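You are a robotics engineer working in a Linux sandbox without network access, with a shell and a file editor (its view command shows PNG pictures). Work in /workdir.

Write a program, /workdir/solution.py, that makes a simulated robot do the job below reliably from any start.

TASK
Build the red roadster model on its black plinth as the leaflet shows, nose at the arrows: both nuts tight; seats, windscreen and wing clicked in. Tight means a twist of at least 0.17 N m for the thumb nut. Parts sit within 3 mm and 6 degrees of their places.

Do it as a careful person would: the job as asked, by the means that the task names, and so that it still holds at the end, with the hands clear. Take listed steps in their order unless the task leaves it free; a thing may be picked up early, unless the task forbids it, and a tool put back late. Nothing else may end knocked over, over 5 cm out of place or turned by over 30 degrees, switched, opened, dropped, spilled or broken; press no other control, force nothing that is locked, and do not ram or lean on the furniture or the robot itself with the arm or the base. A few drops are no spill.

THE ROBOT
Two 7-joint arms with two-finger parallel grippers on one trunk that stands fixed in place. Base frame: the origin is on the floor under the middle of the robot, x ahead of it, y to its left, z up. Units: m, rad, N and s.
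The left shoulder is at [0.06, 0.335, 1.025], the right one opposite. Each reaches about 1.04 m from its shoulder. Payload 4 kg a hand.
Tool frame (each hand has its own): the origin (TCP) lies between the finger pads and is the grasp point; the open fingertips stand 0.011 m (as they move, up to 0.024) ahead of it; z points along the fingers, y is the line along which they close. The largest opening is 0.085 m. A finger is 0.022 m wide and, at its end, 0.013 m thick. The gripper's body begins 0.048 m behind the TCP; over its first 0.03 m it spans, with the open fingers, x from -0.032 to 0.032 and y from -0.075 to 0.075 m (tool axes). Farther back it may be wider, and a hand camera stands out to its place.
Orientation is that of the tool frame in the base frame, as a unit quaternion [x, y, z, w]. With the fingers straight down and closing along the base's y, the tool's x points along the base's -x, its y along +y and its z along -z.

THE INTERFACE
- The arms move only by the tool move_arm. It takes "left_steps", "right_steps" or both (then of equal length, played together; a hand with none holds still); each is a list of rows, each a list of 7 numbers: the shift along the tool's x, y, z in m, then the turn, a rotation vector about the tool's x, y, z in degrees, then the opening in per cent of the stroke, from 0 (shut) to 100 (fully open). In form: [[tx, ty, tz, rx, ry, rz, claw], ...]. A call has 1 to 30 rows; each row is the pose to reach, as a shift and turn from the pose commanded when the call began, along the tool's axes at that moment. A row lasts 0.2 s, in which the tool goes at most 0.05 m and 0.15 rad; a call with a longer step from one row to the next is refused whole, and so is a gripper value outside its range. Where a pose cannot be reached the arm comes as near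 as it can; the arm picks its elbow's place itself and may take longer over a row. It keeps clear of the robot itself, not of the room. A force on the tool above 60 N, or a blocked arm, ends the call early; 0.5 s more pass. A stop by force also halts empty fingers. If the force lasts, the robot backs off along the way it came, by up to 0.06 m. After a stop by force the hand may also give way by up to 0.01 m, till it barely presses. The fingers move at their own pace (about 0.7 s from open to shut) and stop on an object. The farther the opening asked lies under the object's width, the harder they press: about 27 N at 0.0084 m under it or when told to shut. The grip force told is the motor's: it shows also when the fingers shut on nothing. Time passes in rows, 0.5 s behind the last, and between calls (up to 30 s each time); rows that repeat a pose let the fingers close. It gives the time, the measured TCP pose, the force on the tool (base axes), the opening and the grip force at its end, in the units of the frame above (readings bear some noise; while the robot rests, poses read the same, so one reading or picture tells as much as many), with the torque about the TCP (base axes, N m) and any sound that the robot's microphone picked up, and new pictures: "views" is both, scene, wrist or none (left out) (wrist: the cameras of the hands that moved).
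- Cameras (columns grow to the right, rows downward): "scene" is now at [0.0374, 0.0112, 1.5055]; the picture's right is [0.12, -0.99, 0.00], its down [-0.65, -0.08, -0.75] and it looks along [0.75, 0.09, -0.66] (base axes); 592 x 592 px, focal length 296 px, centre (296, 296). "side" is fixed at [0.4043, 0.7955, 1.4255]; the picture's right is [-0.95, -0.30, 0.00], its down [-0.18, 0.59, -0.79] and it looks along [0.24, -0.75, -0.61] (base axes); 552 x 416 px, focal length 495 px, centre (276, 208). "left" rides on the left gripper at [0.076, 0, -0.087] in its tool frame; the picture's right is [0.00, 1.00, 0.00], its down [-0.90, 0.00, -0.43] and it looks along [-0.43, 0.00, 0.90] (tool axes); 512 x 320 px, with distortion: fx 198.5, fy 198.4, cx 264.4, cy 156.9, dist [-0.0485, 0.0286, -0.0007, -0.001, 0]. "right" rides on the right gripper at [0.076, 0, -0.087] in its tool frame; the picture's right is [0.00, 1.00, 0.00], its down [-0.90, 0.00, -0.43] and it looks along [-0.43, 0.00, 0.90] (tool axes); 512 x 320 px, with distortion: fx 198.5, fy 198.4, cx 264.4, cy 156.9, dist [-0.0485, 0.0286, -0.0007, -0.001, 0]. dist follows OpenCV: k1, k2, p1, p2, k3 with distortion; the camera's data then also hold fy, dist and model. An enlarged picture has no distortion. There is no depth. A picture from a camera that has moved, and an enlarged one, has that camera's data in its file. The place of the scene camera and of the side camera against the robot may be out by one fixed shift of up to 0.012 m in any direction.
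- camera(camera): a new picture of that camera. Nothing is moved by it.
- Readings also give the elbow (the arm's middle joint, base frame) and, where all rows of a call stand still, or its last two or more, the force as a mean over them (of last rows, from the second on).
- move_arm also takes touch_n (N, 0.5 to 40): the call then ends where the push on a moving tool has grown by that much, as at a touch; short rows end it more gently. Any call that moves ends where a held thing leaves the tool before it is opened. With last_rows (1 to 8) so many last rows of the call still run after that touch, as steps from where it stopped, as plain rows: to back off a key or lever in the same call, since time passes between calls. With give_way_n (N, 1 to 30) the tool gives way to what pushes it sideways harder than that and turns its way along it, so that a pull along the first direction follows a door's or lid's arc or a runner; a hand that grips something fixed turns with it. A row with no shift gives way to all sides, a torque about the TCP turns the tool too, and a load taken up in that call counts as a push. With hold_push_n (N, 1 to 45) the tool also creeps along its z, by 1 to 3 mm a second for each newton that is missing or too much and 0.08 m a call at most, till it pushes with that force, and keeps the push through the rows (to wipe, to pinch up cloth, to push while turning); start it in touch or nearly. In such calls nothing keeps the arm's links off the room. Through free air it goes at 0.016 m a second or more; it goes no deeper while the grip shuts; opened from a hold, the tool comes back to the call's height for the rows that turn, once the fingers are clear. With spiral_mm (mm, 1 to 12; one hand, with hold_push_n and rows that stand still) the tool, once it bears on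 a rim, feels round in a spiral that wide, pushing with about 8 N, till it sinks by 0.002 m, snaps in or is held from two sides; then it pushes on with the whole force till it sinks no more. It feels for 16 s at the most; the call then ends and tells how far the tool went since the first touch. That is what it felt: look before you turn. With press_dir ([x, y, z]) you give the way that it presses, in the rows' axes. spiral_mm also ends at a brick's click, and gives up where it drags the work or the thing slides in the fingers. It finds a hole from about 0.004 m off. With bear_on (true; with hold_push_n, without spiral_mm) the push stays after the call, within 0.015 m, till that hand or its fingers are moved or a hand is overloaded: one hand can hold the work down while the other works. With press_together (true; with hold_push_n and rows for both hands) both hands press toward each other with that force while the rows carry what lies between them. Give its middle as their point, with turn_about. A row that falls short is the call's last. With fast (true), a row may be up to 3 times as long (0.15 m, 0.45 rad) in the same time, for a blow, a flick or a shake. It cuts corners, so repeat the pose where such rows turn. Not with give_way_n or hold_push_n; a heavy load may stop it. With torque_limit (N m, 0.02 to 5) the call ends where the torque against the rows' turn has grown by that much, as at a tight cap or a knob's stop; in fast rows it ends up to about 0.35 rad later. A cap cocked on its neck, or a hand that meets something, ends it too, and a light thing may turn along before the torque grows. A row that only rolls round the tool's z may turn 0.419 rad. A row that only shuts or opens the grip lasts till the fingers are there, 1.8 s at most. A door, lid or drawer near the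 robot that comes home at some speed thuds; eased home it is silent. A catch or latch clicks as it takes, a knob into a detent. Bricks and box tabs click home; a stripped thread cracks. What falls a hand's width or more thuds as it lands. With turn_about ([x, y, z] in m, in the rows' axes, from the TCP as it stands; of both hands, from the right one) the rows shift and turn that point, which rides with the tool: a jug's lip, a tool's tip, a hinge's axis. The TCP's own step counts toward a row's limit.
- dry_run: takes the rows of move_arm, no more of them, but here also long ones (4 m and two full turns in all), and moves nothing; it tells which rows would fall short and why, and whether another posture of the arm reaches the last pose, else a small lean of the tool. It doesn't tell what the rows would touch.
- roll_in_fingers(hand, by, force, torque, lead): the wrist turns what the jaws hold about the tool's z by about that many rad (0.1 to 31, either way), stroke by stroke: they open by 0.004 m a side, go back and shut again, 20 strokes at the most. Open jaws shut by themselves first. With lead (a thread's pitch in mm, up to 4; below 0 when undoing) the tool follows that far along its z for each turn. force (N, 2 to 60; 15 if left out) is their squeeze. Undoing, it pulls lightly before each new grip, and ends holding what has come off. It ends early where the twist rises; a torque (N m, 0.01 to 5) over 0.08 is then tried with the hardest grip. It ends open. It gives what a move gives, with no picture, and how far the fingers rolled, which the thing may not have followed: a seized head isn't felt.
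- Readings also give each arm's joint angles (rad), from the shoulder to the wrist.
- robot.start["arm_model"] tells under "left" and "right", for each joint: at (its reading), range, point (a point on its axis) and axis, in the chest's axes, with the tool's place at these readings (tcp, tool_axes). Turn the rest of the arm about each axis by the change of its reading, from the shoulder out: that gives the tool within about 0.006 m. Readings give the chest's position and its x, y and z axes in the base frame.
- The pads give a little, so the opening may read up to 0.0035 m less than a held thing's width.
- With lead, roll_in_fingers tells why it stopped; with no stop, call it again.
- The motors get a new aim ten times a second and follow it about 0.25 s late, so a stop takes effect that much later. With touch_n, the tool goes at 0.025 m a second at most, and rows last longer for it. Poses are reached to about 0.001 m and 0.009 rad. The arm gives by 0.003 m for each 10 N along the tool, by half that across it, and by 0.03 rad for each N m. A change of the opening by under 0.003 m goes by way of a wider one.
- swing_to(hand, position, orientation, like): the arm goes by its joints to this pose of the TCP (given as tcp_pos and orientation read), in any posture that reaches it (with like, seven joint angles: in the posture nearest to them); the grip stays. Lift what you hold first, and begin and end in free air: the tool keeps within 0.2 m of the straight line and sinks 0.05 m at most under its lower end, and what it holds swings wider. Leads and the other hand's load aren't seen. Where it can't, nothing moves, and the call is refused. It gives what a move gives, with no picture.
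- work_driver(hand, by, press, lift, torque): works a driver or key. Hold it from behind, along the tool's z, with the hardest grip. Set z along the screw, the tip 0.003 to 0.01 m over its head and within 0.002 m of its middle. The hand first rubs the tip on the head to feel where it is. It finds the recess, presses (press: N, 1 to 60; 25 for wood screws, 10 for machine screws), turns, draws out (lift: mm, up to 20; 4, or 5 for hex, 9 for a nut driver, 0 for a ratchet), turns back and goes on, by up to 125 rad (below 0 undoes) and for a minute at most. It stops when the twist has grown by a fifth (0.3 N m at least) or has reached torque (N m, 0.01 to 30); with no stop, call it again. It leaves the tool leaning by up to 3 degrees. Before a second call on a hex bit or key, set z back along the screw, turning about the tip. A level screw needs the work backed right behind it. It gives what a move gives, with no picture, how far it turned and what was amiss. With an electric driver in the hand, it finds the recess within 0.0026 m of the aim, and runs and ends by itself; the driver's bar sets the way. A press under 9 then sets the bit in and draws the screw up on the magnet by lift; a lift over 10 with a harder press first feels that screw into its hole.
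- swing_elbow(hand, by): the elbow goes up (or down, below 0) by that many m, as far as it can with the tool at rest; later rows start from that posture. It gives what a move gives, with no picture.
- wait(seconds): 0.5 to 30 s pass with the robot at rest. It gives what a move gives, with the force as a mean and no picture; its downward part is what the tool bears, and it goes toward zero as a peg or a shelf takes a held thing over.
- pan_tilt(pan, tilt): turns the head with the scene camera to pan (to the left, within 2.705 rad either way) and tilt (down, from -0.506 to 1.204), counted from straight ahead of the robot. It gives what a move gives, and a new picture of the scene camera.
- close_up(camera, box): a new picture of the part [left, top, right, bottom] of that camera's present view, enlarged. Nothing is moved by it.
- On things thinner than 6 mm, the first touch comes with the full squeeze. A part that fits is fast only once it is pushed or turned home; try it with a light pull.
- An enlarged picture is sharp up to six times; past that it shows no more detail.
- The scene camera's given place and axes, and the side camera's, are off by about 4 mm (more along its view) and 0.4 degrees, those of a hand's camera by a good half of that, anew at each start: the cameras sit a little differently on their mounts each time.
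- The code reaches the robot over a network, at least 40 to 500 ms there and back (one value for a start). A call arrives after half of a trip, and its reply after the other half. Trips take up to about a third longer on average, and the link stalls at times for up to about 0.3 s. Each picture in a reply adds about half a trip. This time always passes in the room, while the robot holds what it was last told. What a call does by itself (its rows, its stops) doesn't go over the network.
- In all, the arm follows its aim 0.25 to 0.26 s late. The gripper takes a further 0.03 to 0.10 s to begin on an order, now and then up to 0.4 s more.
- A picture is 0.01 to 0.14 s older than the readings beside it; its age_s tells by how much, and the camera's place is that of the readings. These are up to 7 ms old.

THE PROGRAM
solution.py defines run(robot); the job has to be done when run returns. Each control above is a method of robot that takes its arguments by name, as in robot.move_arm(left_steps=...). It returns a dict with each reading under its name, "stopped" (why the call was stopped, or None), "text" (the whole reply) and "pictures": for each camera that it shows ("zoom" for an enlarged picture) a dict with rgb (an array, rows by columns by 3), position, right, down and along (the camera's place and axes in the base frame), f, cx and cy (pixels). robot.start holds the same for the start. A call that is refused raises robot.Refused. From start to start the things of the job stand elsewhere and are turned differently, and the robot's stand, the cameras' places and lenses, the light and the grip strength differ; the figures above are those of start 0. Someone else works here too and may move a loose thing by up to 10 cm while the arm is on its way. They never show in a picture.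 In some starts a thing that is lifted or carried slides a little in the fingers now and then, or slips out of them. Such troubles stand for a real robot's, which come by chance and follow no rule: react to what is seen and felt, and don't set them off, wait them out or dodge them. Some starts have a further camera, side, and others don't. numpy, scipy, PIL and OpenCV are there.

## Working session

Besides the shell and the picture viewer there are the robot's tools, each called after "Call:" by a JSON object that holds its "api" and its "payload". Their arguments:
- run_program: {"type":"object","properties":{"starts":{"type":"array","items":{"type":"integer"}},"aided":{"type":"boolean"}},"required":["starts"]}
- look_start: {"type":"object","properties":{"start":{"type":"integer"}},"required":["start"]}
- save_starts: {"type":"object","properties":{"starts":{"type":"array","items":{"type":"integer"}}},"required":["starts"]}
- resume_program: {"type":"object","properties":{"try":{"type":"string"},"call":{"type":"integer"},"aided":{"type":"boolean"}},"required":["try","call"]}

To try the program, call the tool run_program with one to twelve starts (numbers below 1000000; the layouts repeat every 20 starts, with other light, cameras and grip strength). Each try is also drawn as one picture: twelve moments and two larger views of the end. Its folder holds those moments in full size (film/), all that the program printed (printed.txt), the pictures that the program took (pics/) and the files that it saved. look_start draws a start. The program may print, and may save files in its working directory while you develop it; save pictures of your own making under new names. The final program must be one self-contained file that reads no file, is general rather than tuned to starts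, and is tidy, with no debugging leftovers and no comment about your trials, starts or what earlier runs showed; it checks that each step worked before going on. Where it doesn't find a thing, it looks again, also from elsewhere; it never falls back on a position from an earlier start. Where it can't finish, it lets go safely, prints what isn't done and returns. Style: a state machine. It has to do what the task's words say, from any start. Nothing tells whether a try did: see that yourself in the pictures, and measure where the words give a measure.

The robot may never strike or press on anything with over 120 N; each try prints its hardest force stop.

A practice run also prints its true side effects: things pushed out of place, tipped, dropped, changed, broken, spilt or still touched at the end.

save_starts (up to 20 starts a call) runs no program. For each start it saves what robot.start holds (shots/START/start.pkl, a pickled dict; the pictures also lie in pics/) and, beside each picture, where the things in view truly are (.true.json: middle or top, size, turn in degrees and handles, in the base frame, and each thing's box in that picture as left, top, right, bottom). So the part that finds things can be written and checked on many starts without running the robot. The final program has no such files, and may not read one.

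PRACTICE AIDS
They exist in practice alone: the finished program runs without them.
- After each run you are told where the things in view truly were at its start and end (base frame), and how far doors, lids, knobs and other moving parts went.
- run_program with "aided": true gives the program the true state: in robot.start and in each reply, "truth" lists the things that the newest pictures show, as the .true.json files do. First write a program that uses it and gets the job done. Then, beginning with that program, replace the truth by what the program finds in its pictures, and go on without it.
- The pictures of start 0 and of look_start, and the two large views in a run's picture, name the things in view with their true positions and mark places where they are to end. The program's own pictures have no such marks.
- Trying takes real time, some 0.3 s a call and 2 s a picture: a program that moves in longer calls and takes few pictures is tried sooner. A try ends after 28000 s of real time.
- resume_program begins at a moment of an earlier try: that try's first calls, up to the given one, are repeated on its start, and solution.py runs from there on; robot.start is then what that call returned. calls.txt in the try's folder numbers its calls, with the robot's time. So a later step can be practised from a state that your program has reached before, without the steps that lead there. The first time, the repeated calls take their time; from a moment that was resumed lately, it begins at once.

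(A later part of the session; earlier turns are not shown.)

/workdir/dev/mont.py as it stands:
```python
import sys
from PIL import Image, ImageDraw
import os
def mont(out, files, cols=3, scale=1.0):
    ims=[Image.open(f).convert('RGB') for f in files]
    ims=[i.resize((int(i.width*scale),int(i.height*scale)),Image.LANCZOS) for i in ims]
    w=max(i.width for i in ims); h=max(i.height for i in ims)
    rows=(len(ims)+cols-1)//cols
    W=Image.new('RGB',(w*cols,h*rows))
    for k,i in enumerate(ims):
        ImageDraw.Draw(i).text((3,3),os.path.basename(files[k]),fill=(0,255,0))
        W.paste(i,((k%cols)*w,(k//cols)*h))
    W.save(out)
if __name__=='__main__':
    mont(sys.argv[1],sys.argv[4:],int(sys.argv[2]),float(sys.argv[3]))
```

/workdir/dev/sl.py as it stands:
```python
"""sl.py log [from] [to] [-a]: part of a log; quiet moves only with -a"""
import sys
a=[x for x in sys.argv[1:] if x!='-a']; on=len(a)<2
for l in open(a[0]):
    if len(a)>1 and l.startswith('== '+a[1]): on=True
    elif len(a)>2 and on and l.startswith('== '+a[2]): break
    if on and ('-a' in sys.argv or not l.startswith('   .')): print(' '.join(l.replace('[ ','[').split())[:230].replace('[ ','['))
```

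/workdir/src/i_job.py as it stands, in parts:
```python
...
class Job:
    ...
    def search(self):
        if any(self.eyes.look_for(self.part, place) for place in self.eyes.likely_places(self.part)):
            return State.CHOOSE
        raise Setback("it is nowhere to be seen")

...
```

View /tmp/m.png

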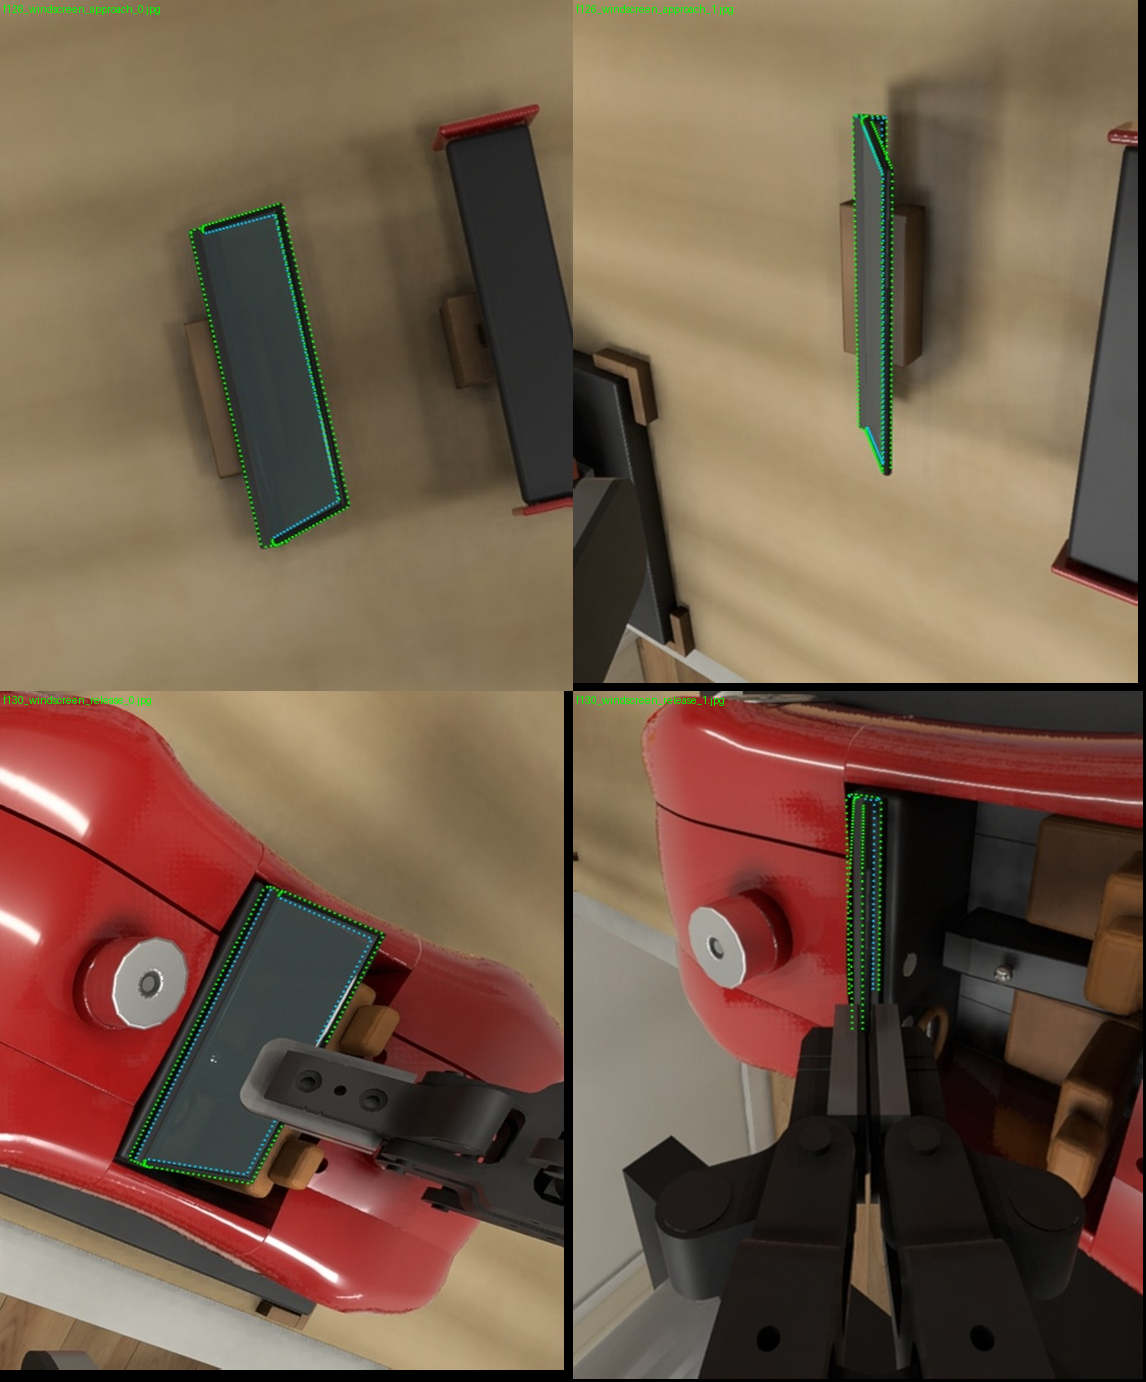

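```bash
cd /workdir; python3 dev/sl.py runs/016_start101/log.txt 'roll hoop' 2>/dev/null| cut -c1-180 | head -60; echo ----106; python3 dev/sl.py runs/016_start106/log.txt 'floor pan' 'front wheel' | cut -c1-170 | head -16
```

```text
== roll hoop -> APPROACH 4635s real
grasp left cost 0.27 (0, 23.5, -14) play 10.0 cant 0 lean [-0. -5. 0.] [-0. -5. 0.]
> approach #724 0s 4635s real
f157_roll_hoop_approach roll hoop 0.67/263 moved [4.61 -4.64 -0.06 -1.12 0.07 -0.03]
> pick #730 0s 4659s real
#732 l touch_n=6 [725.4 285.2 794.7] F [-0.1 0. -0.1] M [0.01, -0.02, 0.0] open 15.1
#733 l [725.4 289.3 795.2] F [0. 4.3 1.4] M [0.16, -0.02, 0.0] open 4.7
#734 l touch_n=20 [725.2 286.5 820.7] F [-0.3 -1.1 -0.1] M [0.01, 0.02, 0.0] open 4.7
> bring #734 2002s 4675s real
f158_roll_hoop_bring roll hoop 0.75/287 moved [-4.84 -0.45 -1.35 0.19 -0.75 0.28]
f159_roll_hoop_bring roll hoop 0.76/273 moved [-0.3 0.18 -0.01 -0.32 0.02 0.21]
car moved [-0.45 0.05 -0.03] vs target [-0.55 4.42 34.96 0.6 0.03 -0.12] off 4.8 low []
> pass_on #738 0s 4700s real
f160_roll_hoop_pass_on roll hoop 0.70/222 moved [-16.84 0.23 1.54 0.37 -5.93 -1.48]
> pick #744 0s 4742s real
#746 r touch_n=6 [617.5 -155. 937.7] F [-0.8 0.9 -0.4] M [-0.04, 0.02, 0.01] open 15.4
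#749 l touch_n=8 [578.5 -104.3 959.9] F [0.1 0.7 -0.5] M [-0.01, 0.02, -0.01] open 10.6
> bring #751 2058s 4763s real
f161_roll_hoop_bring roll hoop 0.52/258 moved [-2.11 -0.39 -15.88 -0.95 9.05 0.63]
f162_roll_hoop_bring roll hoop 0.52/247 moved [0.41 -0.16 0.14 0.18 0.37 0.13]
car moved [0.47 -0.08 0.04] vs target [0.36 12.75 43.14 9.02 -0.65 0.92] off 18.8 low []
> pass_on #758 0s 4803s real
f163_roll_hoop_pass_on roll hoop 0.63/188 moved [10.2 -0.49 -0.71 0.54 -8.23 0.45]
roll hoop: it is held otherwise than planned
> recover #766 0s 4849s real
#767 r touch_n=20 [643.7 -220.6 990.5] F [0. 1.2 0.8] M [-0.04, 0.0, -0.01] open 4.9
> bring #767 2117s 4853s real
> pass_on #767 2117s 4853s real
f164_roll_hoop_pass_on roll hoop 0.72/191 moved [-7.07 0.05 -3.88 0.45 -6.82 -0.33]
roll hoop: it is held otherwise than planned
> recover #774 0s 4879s real
#775 r touch_n=20 [639.2 -214.9 989.3] F [0.9 0.4 -0.1] M [0.0, 0.04, 0.02] open 4.9
> bring #775 2140s 4882s real
> pass_on #775 2140s 4882s real
f165_roll_hoop_pass_on roll hoop 0.68/193 moved [-0.62 -0.05 2.11 0.02 -1.1 -0.52]
> pick #782 0s 4906s real
#784 l touch_n=6 [617. -166.3 949.9] F [-0.4 0.2 -0.1] M [-0.02, -0.04, 0.01] open 15.2
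#787 r touch_n=8 [648. -238.9 983. ] F [0.4 -0.5 0.6] M [0.0, 0.03, -0.01] open 10.0
> bring #789 2175s 4918s real
f166_roll_hoop_bring roll hoop 0.75/371 moved [0.89 -0.19 9.72 -0.21 13.68 0.19]
f167_roll_hoop_bring roll hoop 0.76/369 moved [-0.14 -0.3 0.06 0.19 -0.11 0.12]
car moved [-0.32 -0.15 0.01] vs target [0.51 -2.66 34.17 -13.12 0.21 -0.54] off 12.0 low ['front nut 0.49/72', 'windscreen 0.54/267']
> insert #795 0s 4946s real
#797 l touch_n=5 [569.7 -6.9 875.3] F [0.3 -0.3 -0.2] M [-0.01, 0.03, -0.02] open 4.9 gap [-0.12 -0.26 15.15 0.21 -0.17 -0.07]
#798 l touch_n=5 [569.9 -6.5 860.2] F [-0.7 -0.6 0.7] M [0.0, 0.0, 0.01] open 4.9 gap [0.28 -0.44 0.05 0.21 -0.17 -0.07] stopped in row 20 (left hand): TOUCH
#799 l hold_push_n=8 [570.1 -7.3 860. ] F [-1.9 0.5 8.4] M [0.01, -0.03, -0.01] open 4.9 gap [-0.57 -0.73 -0.04 -0.02 -0.06 -0.07]
#800 l [570.1 -7.2 860. ] F [0.6 0. 4.2] M [0.02, -0.07, -0.03] open 4.9 gap [-0.51 -0.77 0.01 -0.13 0.06 -0.07]
> release #800 2210s 4983s real
f168_roll_hoop_release roll hoop 0.80/257 moved [-0.34 -0.65 -0.19 0.17 -0.02 0.73]
f169_roll_hoop_release roll hoop 0.80/257 moved [-0.31 0.12 -0.14 -1.14 0.04 0.05]
car moved [-0.02 -0.13 0. ] vs target [-0.27 -0.16 0.03 -1.37 -0.06 -0.9 ] off 1.3 low []
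#804 l touch_n=8 [568.8 -6.2 893. ] F [0.6 -1.1 0.7] M [0.02, -0.02, -0.02] open 10.0
> check #806 2223s 5019s real
f170_roll_hoop_check roll hoop 0.81/284 moved [0.07 0.18 0.25 1.31 0.65 -0.3 ]
f171_roll_hoop_check roll hoop 0.81/286 moved [-0.15 -0.13 0.09 0.05 0.06 0. ]
car moved [0.19 0.11 0.1 ] vs target [-0.43 -0.7 0.27 0.04 0.67 -1.15] off 1.5 low ['bonnet 0.54/90']
== roll hoop -> INSPECT 5026s real
> inspect #808 0s 5026s real
The roadster is built.
----106
== floor pan -> APPROACH 380s real
grasp left cost 1.27 (49, 0, 7) play 10.0 cant 0 lean [-5. -0. 0.] [-5. 0. 0.]
> approach #53 0s 380s real
f003_floor_pan_approach floor pan 0.73/762 moved [1.18 0.2 -0.47 0.16 0.32 0.06]
f004_floor_pan_approach floor pan 0.53/739 moved [1.17 1.97 -0.72 -0.48 0.26 0.07]
> pick #58 0s 415s real
#60 l touch_n=6 [746.2 89.3 776.5] F [-1.1 -0.2 -0.5] M [0.04, -0.01, -0.01] open 54.3
floor pan: the fingers don't get to it
> recover #60 117s 422s real
#62 l touch_n=8 [746.2 92.7 811.9] F [-0.1 -0.6 -0.2] M [0.03, -0.04, 0.01] open 60.5
== floor pan -> SEARCH 431s real
> search #64 123s 431s real
f005_floor_pan_search roll hoop 0.64/157 moved [-1.36 0.25 -0.03 -0.27 0.2 3.25]
stock: missing [] changed [('floor pan', [744.0, 40.0, 763.0], 89)]
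f006_floor_pan_search floor pan 0.06/1791 moved [-3.29 3.65 5.29 0.61 -0.19 -0.2 ]
f007_floor_pan_search floor pan 0.77/2324 moved [745.06 40.47 747.14 0.03 0.12 89. ]
```

```bash
cd /workdir; for s in 100 106 107; do echo "--$s"; python3 dev/sl.py runs/016_start$s/log.txt 'bonnet' 'rear deck' 2>/dev/null | sed -n '/> bring/,$p' | sed 's/ M \[[^]]*\]//; s/stopped in row [0-9]* (.* hand)://' | cut -c1-170 | head -21 | grep -v '^>'; done
```

```text
--100
f059_bonnet_bring bonnet 0.75/680 moved [0.56 0.13 1.99 0.39 0.44 0.26]
f060_bonnet_bring bonnet 0.84/679 moved [0.2 0.16 0.41 0.03 -0.32 0.17]
car moved [-0.59 -0.07 -0.1 ] vs target [0.65 -0.12 54.89 -0.11 0.05 -0.27] off 0.9 low []
#294 l touch_n=5 [597.5 124. 859.6] F [0.9 0. -1.7] open 56.0
#295 l touch_n=5 [597.1 124.1 838.2] F [-0.1 0.4 0.8] open 56.0 gap [-0.49 0.35 21.58 -0.19 0.13 -0.27]  TOUCH
#296 l touch_n=5 [598.2 124.5 837.8] F [0.1 -0.1 1.3] open 56.0 gap [-0.2 -0.79 21.14 -0.27 0.37 -0.27]  TOUCH
#297 l hold_push_n=8 [598.4 123.9 834.8] F [0.8 0.2 5.9] open 56.0 gap [-0.84 -0.97 18.12 -0.36 0.45 0.06]
#298 l [598.4 123.9 834.5] F [-0.6 -0.6 5.2] open 56.0 gap [-0.77 -0.97 17.85 -0.36 0.29 0.06]
#299 l hold_push_n=12 spiral_mm=3 [598.5 124. 833.2] F [-6.2 5.9 7.9] open 56.0 gap [-0.28 -0.64 16.7 0.05 -0.61 1.51] the left tool went since the first touch: [0.0001, 
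#300 l [598.6 124. 833.3] F [-3.2 4.2 3.5] open 56.0 gap [-0.2 -0.94 16.83 -0.28 -0.77 1.19]
#301 l touch_n=5 [598.7 124. 833.4] F [-0.6 2.3 0.2] open 56.0 gap [-0.2 -1.05 16.93 -0.11 -0.77 0.7 ]  TOUCH
#302 l hold_push_n=8 [598.9 124. 833.2] F [-4.7 4.9 7.9] open 56.0 gap [-0.24 -1.34 16.72 -0.19 -0.68 0.38]
#303 l [598.8 124. 833.3] F [0. 3.2 1.6] open 56.0 gap [-0.24 -1.24 16.82 -0.19 -0.68 0.38]
f061_bonnet_release bonnet 0.73/578 moved [-0.12 0.01 -0.72 0.03 5.49 -0. ]
f062_bonnet_release bonnet 0.84/614 moved [0.23 0.21 0.26 0.18 -0.02 0.04]
car moved [0.25 -0.11 -0.07] vs target [-1.3 -0.4 16.93 -0.14 4.78 0.67] off 5.1 low []
bonnet: it hasn't gone into its seat
--106
f064_bonnet_bring bonnet 0.81/659 moved [1. -0.78 -0.77 0.36 -0.11 -0.01]
f065_bonnet_bring bonnet 0.82/661 moved [-0.01 0.28 -0.02 0.03 -0.02 0.04]
car moved [-0.77 0.07 -0.13] vs target [-0.9 -2.07 56.93 -0. -0. 0.07] off 2.3 low []
#336 l touch_n=5 [596.7 124.9 856.6] F [0.3 0.2 -0.5] open 56.1
#337 l touch_n=5 [597.1 124.1 834.9] F [0.2 -0.3 -1.3] open 56.1 gap [-0.47 0.01 20.93 -0.09 0.08 -0.17]  TOUCH
#338 l touch_n=5 [597.4 124. 833.2] F [-0.1 0.5 -0.9] open 56.1 gap [-0.67 -0.33 19.19 -0.17 0.32 -0.25]  TOUCH
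#339 l touch_n=5 [597.1 123.9 832.1] F [0.3 -0.3 -1.2] open 56.1 gap [-0.57 0.04 18.16 -0. -0.17 -0.25]  TOUCH
#340 l touch_n=5 [597.5 123.9 831.6] F [0.3 0.3 -1. ] open 56.1 gap [-0.73 -0.35 17.6 -0.09 0.24 0.07]  TOUCH
#341 l touch_n=5 [597.2 123.9 831.6] F [0. -0.3 0.9] open 56.1 gap [-0.69 -0.01 17.61 -0. 0.16 0.07]  TOUCH
#342 l hold_push_n=8 [597.7 124. 831. ] F [-0.8 -1. 5.9] open 56.1 gap [-0.56 -0.5 17.02 0.08 0.08 -0.09]
#343 l [597.7 124. 831.1] F [-0.6 -0.2 2.7] open 56.1 gap [-0.53 -0.45 17.14 0.16 -0. 0.07]
#344 l hold_push_n=12 spiral_mm=3 [596. 126. 827.7] F [-0.6 -1.6 5. ] open 56.1 gap [1.84 1.32 13.88 0.24 -0.9 0.23] the left tool went since the first touch: [-0.0017, 0
#345 l [596.1 126. 827.5] F [-0.3 -2.2 2.8] open 56.1 gap [1.83 1.15 13.68 0.24 -0.89 -0.26]
#346 l touch_n=5 [596.1 126. 827.2] F [-0.1 -0.4 0.7] open 56.1 gap [1.83 1.15 13.38 0.24 -0.89 -0.26]  TOUCH
#347 l hold_push_n=8 [596.4 126. 826.7] F [-3. 0.2 7.6] open 56.1 gap [1.8 0.81 12.87 0.16 -0.81 -0.26]
#348 l [596.4 126. 826.6] F [-1.1 -0.6 3.7] open 56.1 gap [1.84 0.85 12.78 0.24 -0.89 -0.26]
f066_bonnet_release bonnet 0.82/539 moved [-0.33 -0.35 -0.29 0.2 4.74 0.11]
f067_bonnet_release bonnet 0.82/540 moved [-0.17 0.09 0.14 0.03 -0.02 0. ]
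--107
f059_bonnet_bring bonnet 0.80/657 moved [-1.47 0.02 -0.9 0.21 -0.14 0.1 ]
f060_bonnet_bring bonnet 0.82/671 moved [-0.09 0.26 0.21 0.15 -0.16 0.14]
car moved [0.15 0.8 0.21] vs target [1.07 0.14 56.75 0.03 0.08 0.01] off 1.1 low []
#298 l touch_n=5 [597.4 120.5 856.7] F [0.2 -0.3 -0.8] open 56.1
#299 l touch_n=5 [598. 121.4 852.8] F [-0.3 -0.1 -0.5] open 56.1  TOUCH
#300 l touch_n=5 [596.7 121.3 835.1] F [-0.2 1. 1.2] open 56.1 gap [-0.07 0.89 21.45 0.03 0.08 0.01]  TOUCH
#301 l touch_n=5 [596.9 121.2 835.1] F [-0.5 -0.6 1.4] open 56.1 gap [-0.16 0.69 21.46 0.03 0.08 0.01]  TOUCH
#302 l hold_push_n=8 [596.9 121.4 834.6] F [-0.3 2. 6.1] open 56.1 gap [-0.13 0.66 20.87 -0.06 0.49 0.01]
#303 l [596.9 121.3 834.6] F [-0.1 2. 4.9] open 56.1 gap [-0.2 0.63 20.89 -0.14 0.41 0.01]
#304 l hold_push_n=12 spiral_mm=3 [596.6 122.7 832.5] F [8.3 1.5 5.9] open 56.1 gap [0.36 -0.09 18.41 -1.05 2.43 -3.47] the left tool went since the first touch: [-0.0002
#305 l [596.6 122.7 832.6] F [7. -0.1 4.7] open 56.1 gap [0.39 -0.05 18.53 -0.97 2.35 -3.47]
#306 l touch_n=5 [596.5 122.6 832.8] F [1.2 0.3 -0.5] open 56.1 gap [0.3 0.25 18.72 -0.64 2.35 -3.07]  TOUCH
#307 l hold_push_n=8 [597.4 122.7 832.1] F [-0.4 0.9 6.4] open 56.1 gap [0.17 -0.72 17.92 -0.89 2.92 -2.98]
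#308 l [597.4 122.6 832.3] F [0. 1.4 4.6] open 56.1 gap [0.14 -0.73 18.15 -0.89 2.76 -2.98]
f061_bonnet_release bonnet 0.80/630 moved [-0.51 -0.11 0.38 0.21 0.78 0.11]
f062_bonnet_release bonnet 0.83/645 moved [-0.3 0.32 0.43 0.15 -0.04 0.06]
car moved [0.29 0.55 0.06] vs target [-0.23 -1.2 18.1 -1. 3.37 -3.19] off 5.6 low []
bonnet: it hasn't gone into its seat
```

```bash
cd /workdir/runs/016_start101; python3 /workdir/dev/mont.py /tmp/m.png 4 0.85 f157_*0.jpg f157_*1.jpg f160_*0.jpg f160_*1.jpg f161_*0.jpg f161_*1.jpg f163_*0.jpg f163_*1.jpg; cd ..; grep -c spiral_mm 016_start*/log.txt | tr '\n' ' '; python3 - <<'E'
import re,glob
for f in sorted(glob.glob('016_start*/log.txt')):
    part=None; L=open(f).read().splitlines(); out=[]
    for i,l in enumerate(L):
        if l.startswith('== '): part=l[3:].split(' ->')[0]
        if 'spiral_mm' in l and 'flank' not in part:
            g=lambda s:(re.search(r'gap \[(.*?)\]',s) or [0,'? ? ?'])[1].split()[2]
            out.append('%s %s->%s'%(part,g(L[i-1]),g(l)))
    print(f[9:12],out)
E
```

```text
016_start100/log.txt:11 016_start101/log.txt:1 016_start102/log.txt:4 016_start103/log.txt:1 016_start104/log.txt:1 016_start105/log.txt:2 016_start106/log.txt:3 016_start107/log.txt:4 100 ['bonnet 17.85->16.7', 'bonnet 17.79->0.04']
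101 []
102 ['bonnet 17.47->-0.22']
103 ['dashboard 20.58->-0.22']
104 ['rear deck 23.96->0.07']
105 ['windscreen ?->21.09']
106 ['centre console 6.52->-0.15', 'bonnet 17.14->13.88']
107 ['bonnet 20.89->18.41']
```

View /tmp/m.png

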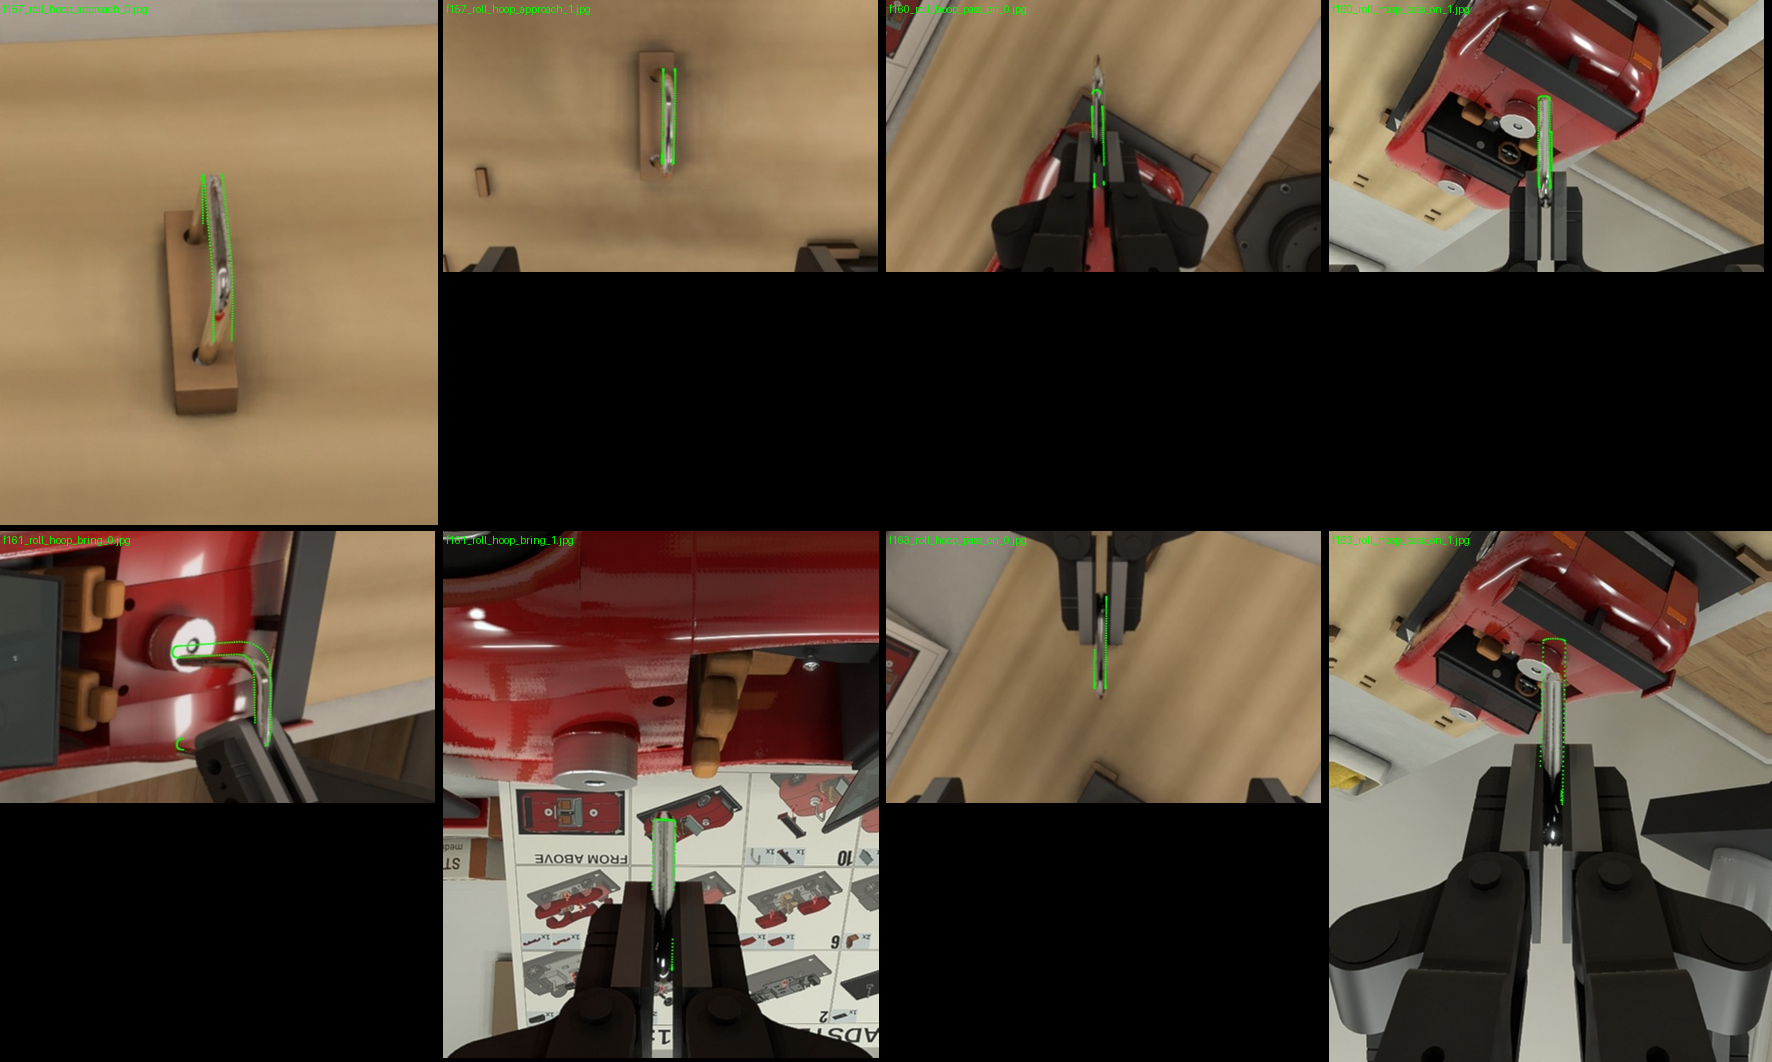

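```bash
cd /workdir; for s in 100 101 102 103 104 105 106; do echo "--$s"; python3 dev/sl.py runs/016_start$s/log.txt 'right flank' 'windscreen' 2>/dev/null | sed -n '/> bring/,/> check/p' | sed 's/ M \[[^]]*\]//; s/stopped in row [0-9]* (.* hand)://; s/open [0-9.]*//; s/car moved \[[^]]*\] vs//; s/ low .*//; s/^#[0-9]* r //; s/\[6[0-9.]* [0-9.]* [0-9.]*\]//' | grep -v -E '^>|^f.*[02468]_right|^ F|touch_n=8' | cut -c1-130 | head -11 ; done
```

```text
--100
f147_right_flank_bring right flank 0.75/703 moved [0.43 -0.17 0.83 -0.06 -0.06 0.1 ]
 target [1.32 -0.48 69.65 4.56 0.49 -0.07] off 7.1
touch_n=5  F [1.4 0.4 -1.4]  gap [-1.16 -0.18 12.6 -0.15 -0.04 -0.09]
touch_n=5  F [1.9 0.2 0.9]  gap [-0.44 -0.44 -0.4 -0.25 0.04 0.06]
hold_push_n=8  F [0.3 -0.5 5. ]  gap [-0.31 -0.32 -0.34 -0.07 0.04 -0.08]
f149_right_flank_release right flank 0.69/379 moved [0.57 0.71 1.29 0.39 -0. -0.1 ]
 target [-0.71 -1.34 -0.72 -2.16 -0.08 -0.15] off 3.0
f155_right_flank_bring right flank 0.74/734 moved [-0.6 -0.01 0.01 -0.08 0.03 -0.07]
 target [2.56 -0.64 68.31 0.55 -0.61 -0.99] off 4.0
#826 l touch_n=5  F [-0.2 0.2 -2.4]  gap [0.13 -1.21 11.31 0.06 0.21 -0.11]
#827 l touch_n=5  F [0.8 0.7 1.4]  gap [0.51 -0.47 -0.01 0.15 0.13 -0.02]  TOUCH
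--101
f123_right_flank_bring right flank 0.72/746 moved [0.47 0.04 -0.04 -0.26 -0.14 0.28]
 target [0.09 -1.37 68.7 3.55 0.17 -0.32] off 6.0
touch_n=5  F [0.9 0.1 -2.1]  gap [-0.21 -0.18 12.38 0.03 0.26 -0.07]
touch_n=5  F [1.5 -0.3 3.1]  gap [-0.02 -0.07 0.09 -0.23 0.03 0.07]
hold_push_n=8  F [-0.3 -1.9 6.4]  gap [0.09 -0.2 -0.06 -0.39 0.03 0.06]
f125_right_flank_release right flank 0.60/455 moved [0.31 0.44 -0.04 -0.2 -0.18 -0.01]
 target [-0.21 -0.68 0.02 -1.7 0.41 0.2 ] off 2.8
right flank: it hasn't gone into its seat
touch_n=20  F [2.9 0.5 -1.6]  gap [-0.33 0.08 22.27 -1.52 0.4 0.05]
f127_right_flank_bring right flank 0.73/721 moved [0.39 0.03 0.17 -0.29 -0.1 0.16]
 target [1.38 -2.87 61.92 0.59 -0.7 0. ] off 4.1
--102
f109_right_flank_bring right flank 0.79/732 moved [0.44 0.16 0.57 3.39 -0.69 1.28]
 target [1.57 -1.62 68.87 3.58 0.5 -0.98] off 7.5
touch_n=5  F [0.6 0. -1.7]  gap [0.44 -0.84 11.87 -0.08 -0.16 -0.16]
touch_n=5  F [1.5 0. 0.5]  gap [0.6 -0.88 7.86 0.01 -0.24 -0.15]  TOUCH
touch_n=5  F [0.8 -0.1 1.4]  gap [0.67 -0.72 7.67 0.09 -0.48 -0.14]  TOUCH
hold_push_n=8  F [1.2 -1.1 5.6]  gap [0.08 -0.64 5.63 0.15 -0.55 0.04]
hold_push_n=12 spiral_mm=3  F [2.2 1.8 1. ]  gap [-0.8 -0.68 2.39 -0. 0.1 -0.08] the right tool went since the first touch: [-0.00
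touch_n=5  F [0.9 0.1 0.2]  gap [-0.81 -0.66 2.54 0.16 0.1 -0.07]  TOUCH
hold_push_n=8 [647.2 33. 816. ] F [-0.2 -0.1 6.1]  gap [-0.73 -0.66 2.41 0.16 0.26 -0.07]
f111_right_flank_release right flank 0.72/423 moved [-0.35 0.17 -0.84 0.63 3.58 0.22]
 target [0.33 -0.4 4.45 1.23 -3.15 0.05] off 9.2
--103
f101_right_flank_bring right flank 0.68/515 moved [0.25 -0.25 -1.01 2.28 -1.03 1.05]
 target [0.8 -1.11 70.75 2.13 0.91 -0.59] off 5.5
touch_n=5 [650.6 30.8 823. ] F [0.6 0.6 -1.7]  gap [-0.77 -0.82 11.06 -0.03 -0.23 -0.13]
touch_n=5  F [0. 0.2 0.7]  gap [0.6 -0.71 0.44 -0.11 0.02 -0.06]  TOUCH
hold_push_n=8  F [-1.7 -1.4 5.6]  gap [0.54 -0.87 0.26 -0.2 0.1 -0.07]
f103_right_flank_release right flank 0.73/466 moved [0.34 0.11 -1.56 0.25 -1.13 -0.29]
 target [1.2 -0.67 0.12 -0.53 -0.49 0.05] off 2.1
--104
f101_right_flank_bring right flank 0.72/746 moved [-2.12 -0.66 1.71 3.98 -0.94 0.92]
 target [-0.82 0.38 69.24 4.12 0.78 -0.12] off 6.4
touch_n=5  F [0.7 0.1 -1.9]  gap [1.25 -1.21 11.39 0.14 0.01 -0.15]
touch_n=5  F [-0.4 -1.6 2.4]  gap [1.04 -0.64 -0.01 0.14 0.01 -0.15]
hold_push_n=8  F [-1.4 -1.8 6.4]  gap [0.94 -0.79 -0.11 0.04 0.09 -0. ]
f103_right_flank_release right flank 0.72/443 moved [0.08 0.03 -1.2 -1.72 0.28 -0.66]
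 target [0.66 -1.5 -0.3 -1.9 -0.21 0.33] off 2.8
f109_right_flank_bring right flank 0.71/752 moved [-2.22 0.82 1.49 -1.39 -0.84 0.61]
 target [3.89 -0.02 66.75 1.26 -0.54 -0.84] off 4.5
#509 l touch_n=5  F [0.8 0.2 -1.5]  gap [-0.77 -0.44 11.72 -0.03 -0.06 0.13]
#510 l touch_n=5  F [-0.3 0. -0.3]  gap [0.13 -0.66 0.26 0.13 -0.06 0.13]  TOUCH
--105
f119_right_flank_bring right flank 0.69/459 moved [0.15 0.2 0.24 0.26 -0.06 -0.14]
 target [1.76 0.66 69.29 3.88 0.05 -0.81] off 5.6
touch_n=5 [650. 32.3 826. ] F [0. -0.6 -2.1]  gap [0.42 -0.43 11.92 -0.1 0.06 0.06]
touch_n=5  F [-1.3 -1.8 2.5]  gap [1.09 -0.8 0.53 -0.01 -0.2 -0.01]
hold_push_n=8  F [-1.7 0. 4.3]  gap [1.09 -0.8 0.53 -0.01 -0.2 -0.01]
f121_right_flank_release right flank 0.72/471 moved [0.5 -0.15 -0.17 -0.28 -0.38 -0.08]
 target [1.14 -1.34 -0.42 -1.09 -0.44 0.04] off 2.6
--106
f121_right_flank_bring right flank 0.64/486 moved [0.54 0.08 -0.45 3.18 -1.47 1.01]
 target [-0.07 -1.86 70.39 2.91 1.09 -0.56] off 7.0
touch_n=5  F [0.7 0.4 -1.8]  gap [-0.66 0.18 10.8 -0.09 0.13 0.22]
touch_n=5  F [0. -0.5 0.6]  gap [-0.27 0.38 0.49 0.24 0.12 0.18]  TOUCH
hold_push_n=8 [648.4 36.7 813. ] F [-2. -1. 5.5]  gap [0.44 -0.15 0.36 0.08 0.12 0.16]
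[648.2 36.7 813. ] F [-0.3 -0.6 5.3]  gap [0.51 -0.01 0.3 -0. 0.04 0.15]
f123_right_flank_release right flank 0.75/427 moved [1.27 0.64 -1.32 -0.09 -0.64 -0.12]
 target [0.55 -0.56 0.01 -0.43 0.12 0.27] off 1.6
```

```bash
cd /workdir; cat > dev/stats.py <<'E'
"""stats.py glob: per part, the kinematic gap at the end of each insertion, the measured one, scores"""
import re,glob,sys,collections,numpy as np
np.set_printoptions(precision=2,suppress=True,linewidth=200)
G=collections.defaultdict(list); C=collections.defaultdict(list); S=collections.defaultdict(lambda:collections.defaultdict(list)); T=collections.defaultdict(list); B=collections.defaultdict(list)
for f in sorted(glob.glob(sys.argv[1]+'/log.txt')):
    part=state=None; last=None; first=None
    for l in open(f):
        if l.startswith('== '): part=l[3:].split(' ->')[0]
        m=re.match(r' > (\w+)',l)
        if m:
            if state=='insert' and last is not None:
                G[part].append(last)
                if first is not None: B[part].append('%s:%.1f(%.1f,%.1f)'%(f.split('start')[1][:3],first[2],first[0],first[1]))
            state=m[1]; last=first=None; n=0; best=0
        m=re.search(r'gap \[(.*?)\]',l)
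        if m and state=='insert':
            last=np.array(m[1].split(),float)
            if 'TOUCH' in l and first is None and last[2]>(7.4 if 'nut' in part else 1.5): first=last
        m=re.search(r'vs target \[(.*?)\]',l)
        if m and state=='check': C[part].append(np.array(m[1].split(),float))
        m=re.match(r'  f\d+_\S+ .* (\d\.\d\d)/\d+ moved',l)
        if m and state in('approach','bring','release','check'):
            n+=1
            if n==1: S[part][state].append(float(m[1]))
            else: S[part][state][-1]=max(S[part][state][-1],float(m[1]))
for p in G:
    g=np.array(G[p]); ok=g[g[:,2]<(7.4 if 'nut' in p else 1.5)]; c=np.array(C[p] or [np.zeros(6)])
    print('%-15s %d/%d gap'%(p,len(ok),len(g)),ok.mean(0)[:3],'sd',ok.std(0)[:3],'check',np.median(c,0),'min',*['%.2f'%min(v) for v in S[p].values()])
    if B[p]: print('      stops',*B[p][:9])
E
python3 dev/stats.py 'runs/016_*'; grep -h -E 'roll_in|by=' runs/016_start10[03]/log.txt | cut -c1-330 | head -4; grep -l pop runs/016*/log.txt; python3 - <<'E'
import glob,re,collections
for f in sorted(glob.glob('/workdir/runs/016_*/log.txt')):
    part=st=None;o=[]
    for l in open(f):
        if l.startswith('== '): part=l[3:].split(' ->')[0]
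        m=re.match(r' > (\w+)',l)
        if m: st=m[1]
        m=re.search(r'heard: ([a-z, ]+?)( stop|$| the)',l)
        if m and not (m[1]=='snap' and st=='insert' and part in('left seat','right seat','wing','windscreen')): o.append('%s/%s:%s'%(part,st,m[1]))
    print(f[-11:-8],o)
E
```

```text
floor pan       8/8 gap [-0.39 -0.87  0.07] sd [0.5  0.38 0.25] check [-0.04 -0.58 -0.04  0.07 -0.12  0.01] min 0.70 0.66 0.68 0.73
front wheel set 8/8 gap [-0.03 -0.79 -0.03] sd [0.63 0.35 0.43] check [ 0.18 -0.38 -0.22 -0.05 -0.08  0.11] min 0.83 0.82 0.73 0.75
rear wheel set  8/8 gap [-0.22 -0.93 -0.34] sd [0.19 0.48 0.57] check [ 0.1  -0.57 -0.44 -0.23  0.95 -0.16] min 0.84 0.82 0.68 0.73
dashboard       8/8 gap [ 0.23 -0.41 -0.12] sd [0.61 0.39 0.44] check [ 0.03  0.05 -0.03 -0.06  0.15 -0.01] min 0.89 0.85 0.78 0.85
      stops 102:2.0(0.1,-0.3) 103:20.8(0.0,-0.1)
centre console  8/8 gap [ 0.2  -0.31 -0.12] sd [0.34 0.45 0.18] check [-0.29 -0.21  0.12 -0.14 -0.36 -0.04] min 0.86 0.80 0.71 0.76
      stops 106:6.5(1.1,0.3)
left seat       8/8 gap [-0.04 -0.25  0.28] sd [0.25 0.13 0.13] check [-0.12 -0.08  0.42 -0.12  0.25  0.3 ] min 0.88 0.84 0.84 0.89
right seat      8/8 gap [0.08 0.02 0.36] sd [0.15 0.21 0.17] check [ 0.02  0.17  0.35  0.1  -0.13 -0.33] min 0.02 0.83 0.88 0.86
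bonnet          8/11 gap [ 0.31 -0.25 -0.4 ] sd [0.86 1.33 0.24] check [-0.12 -0.14 -0.16 -0.35  0.06 -0.06] min 0.83 0.78 0.76 0.78
      stops 100:21.6(-0.5,0.3) 100:21.5(-0.9,0.1) 102:21.3(-0.5,-0.9) 106:20.9(-0.5,0.0) 107:21.4(-0.1,0.9)
rear deck       8/8 gap [0.24 0.35 0.01] sd [0.93 1.04 0.24] check [ 0.09  0.18  0.09 -0.14 -0.23  0.06] min 0.83 0.81 0.82 0.82
front nut       8/8 gap [ 0.06 -0.01  6.39] sd [0.24 0.29 0.47] check [-0.19 -0.22  3.3  -0.81  1.86  0.04] min 0.71 0.80 0.79 0.67
      stops 104:9.2(0.8,0.2)
rear nut        8/8 gap [-0.35 -0.23  6.34] sd [0.23 0.3  0.39] check [-0.38 -0.36  3.46 -0.45  1.5  -0.08] min 0.71 0.76 0.71 0.65
left flank      18/28 gap [-0.91  0.17 -0.19] sd [0.96 0.72 1.39] check [-0.15  1.01 -0.78  1.46  0.08 -0.09] min 0.71 0.35 0.50 0.65
      stops 100:8.7(0.5,0.4) 100:6.3(1.5,0.8) 100:8.0(-1.4,0.4) 100:9.7(-0.8,0.8) 100:8.8(-0.3,0.7) 100:8.6(-0.3,1.0) 100:8.6(0.6,0.6) 100:8.1(0.4,0.9) 100:7.7(0.5,1.0)
right flank     11/12 gap [ 0.36 -0.73  0.03] sd [0.49 0.46 0.28] check [ 0.72 -1.81 -1.86 -2.16 -0.18  0.01] min 0.61 0.67 0.57 0.66
      stops 102:7.9(0.6,-0.9) 102:8.1(0.6,-0.5)
windscreen      11/12 gap [  0.02  -0.44 -10.03] sd [ 0.34  0.28 10.9 ] check [ 0.29 -0.01 -0.11  0.01  1.06 -0.13] min 0.76 0.63 0.66 0.77
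      stops 105:21.1(-5.3,-1.0)
wing            5/5 gap [ 0.05 -0.1  -0.05] sd [0.18 0.16 0.22] check [ 0.02  0.04  0.04 -0.07  0.33  0.05] min 0.84 0.84 0.84 0.87
      stops 100:11.3(0.6,-0.7) 104:10.8(-0.1,-0.2)
roll hoop       5/5 gap [-0.17 -0.19 -0.09] sd [0.37 0.55 0.2 ] check [-0.43  0.07  0.27 -0.04 -0.18  0.21] min 0.63 0.52 0.77 0.75
    #408 r by=25 force=15 torque=0.25 lead=1.0 [599.1 106.3 852.2] F [-0.8  0.4 -0.3] M [-0.03, 0.02, -0.03] open 38.0  fingers rolled: 15.359 strokes: 6
    #409 r by=25 force=15 torque=0.25 lead=1.0 [599.3 106.6 849.6] F [-0.5  0.3  0.4] M [-0.02, 0.01, 0.01] open 38.0  fingers rolled: 15.533 strokes: 6
    #410 r by=25 force=15 torque=0.25 lead=1.0 [599.7 107.1 848.8] F [ 0.  -0.7  0.6] M [-0.02, -0.02, -0.01] open 37.6  fingers rolled: 6.946 strokes: 5 stopped: the twist at the wrist rose to the torque asked for
    #441 r by=25 force=15 torque=0.25 lead=1.0 [599.2 -27.  850.8] F [ 0.  -0.4  0. ] M [-0.04, 0.0, -0.01] open 38.2  fingers rolled: 15.708 strokes: 6
runs/016_start100/log.txt
runs/016_start107/log.txt
100 ['left flank/insert:pop', 'left flank/insert:snap', 'left flank/recover:pop', 'roll hoop/insert:snap']
101 []
102 []
103 []
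104 []
105 []
106 []
107 ['left flank/insert:pop', 'left flank/insert:snap']
```

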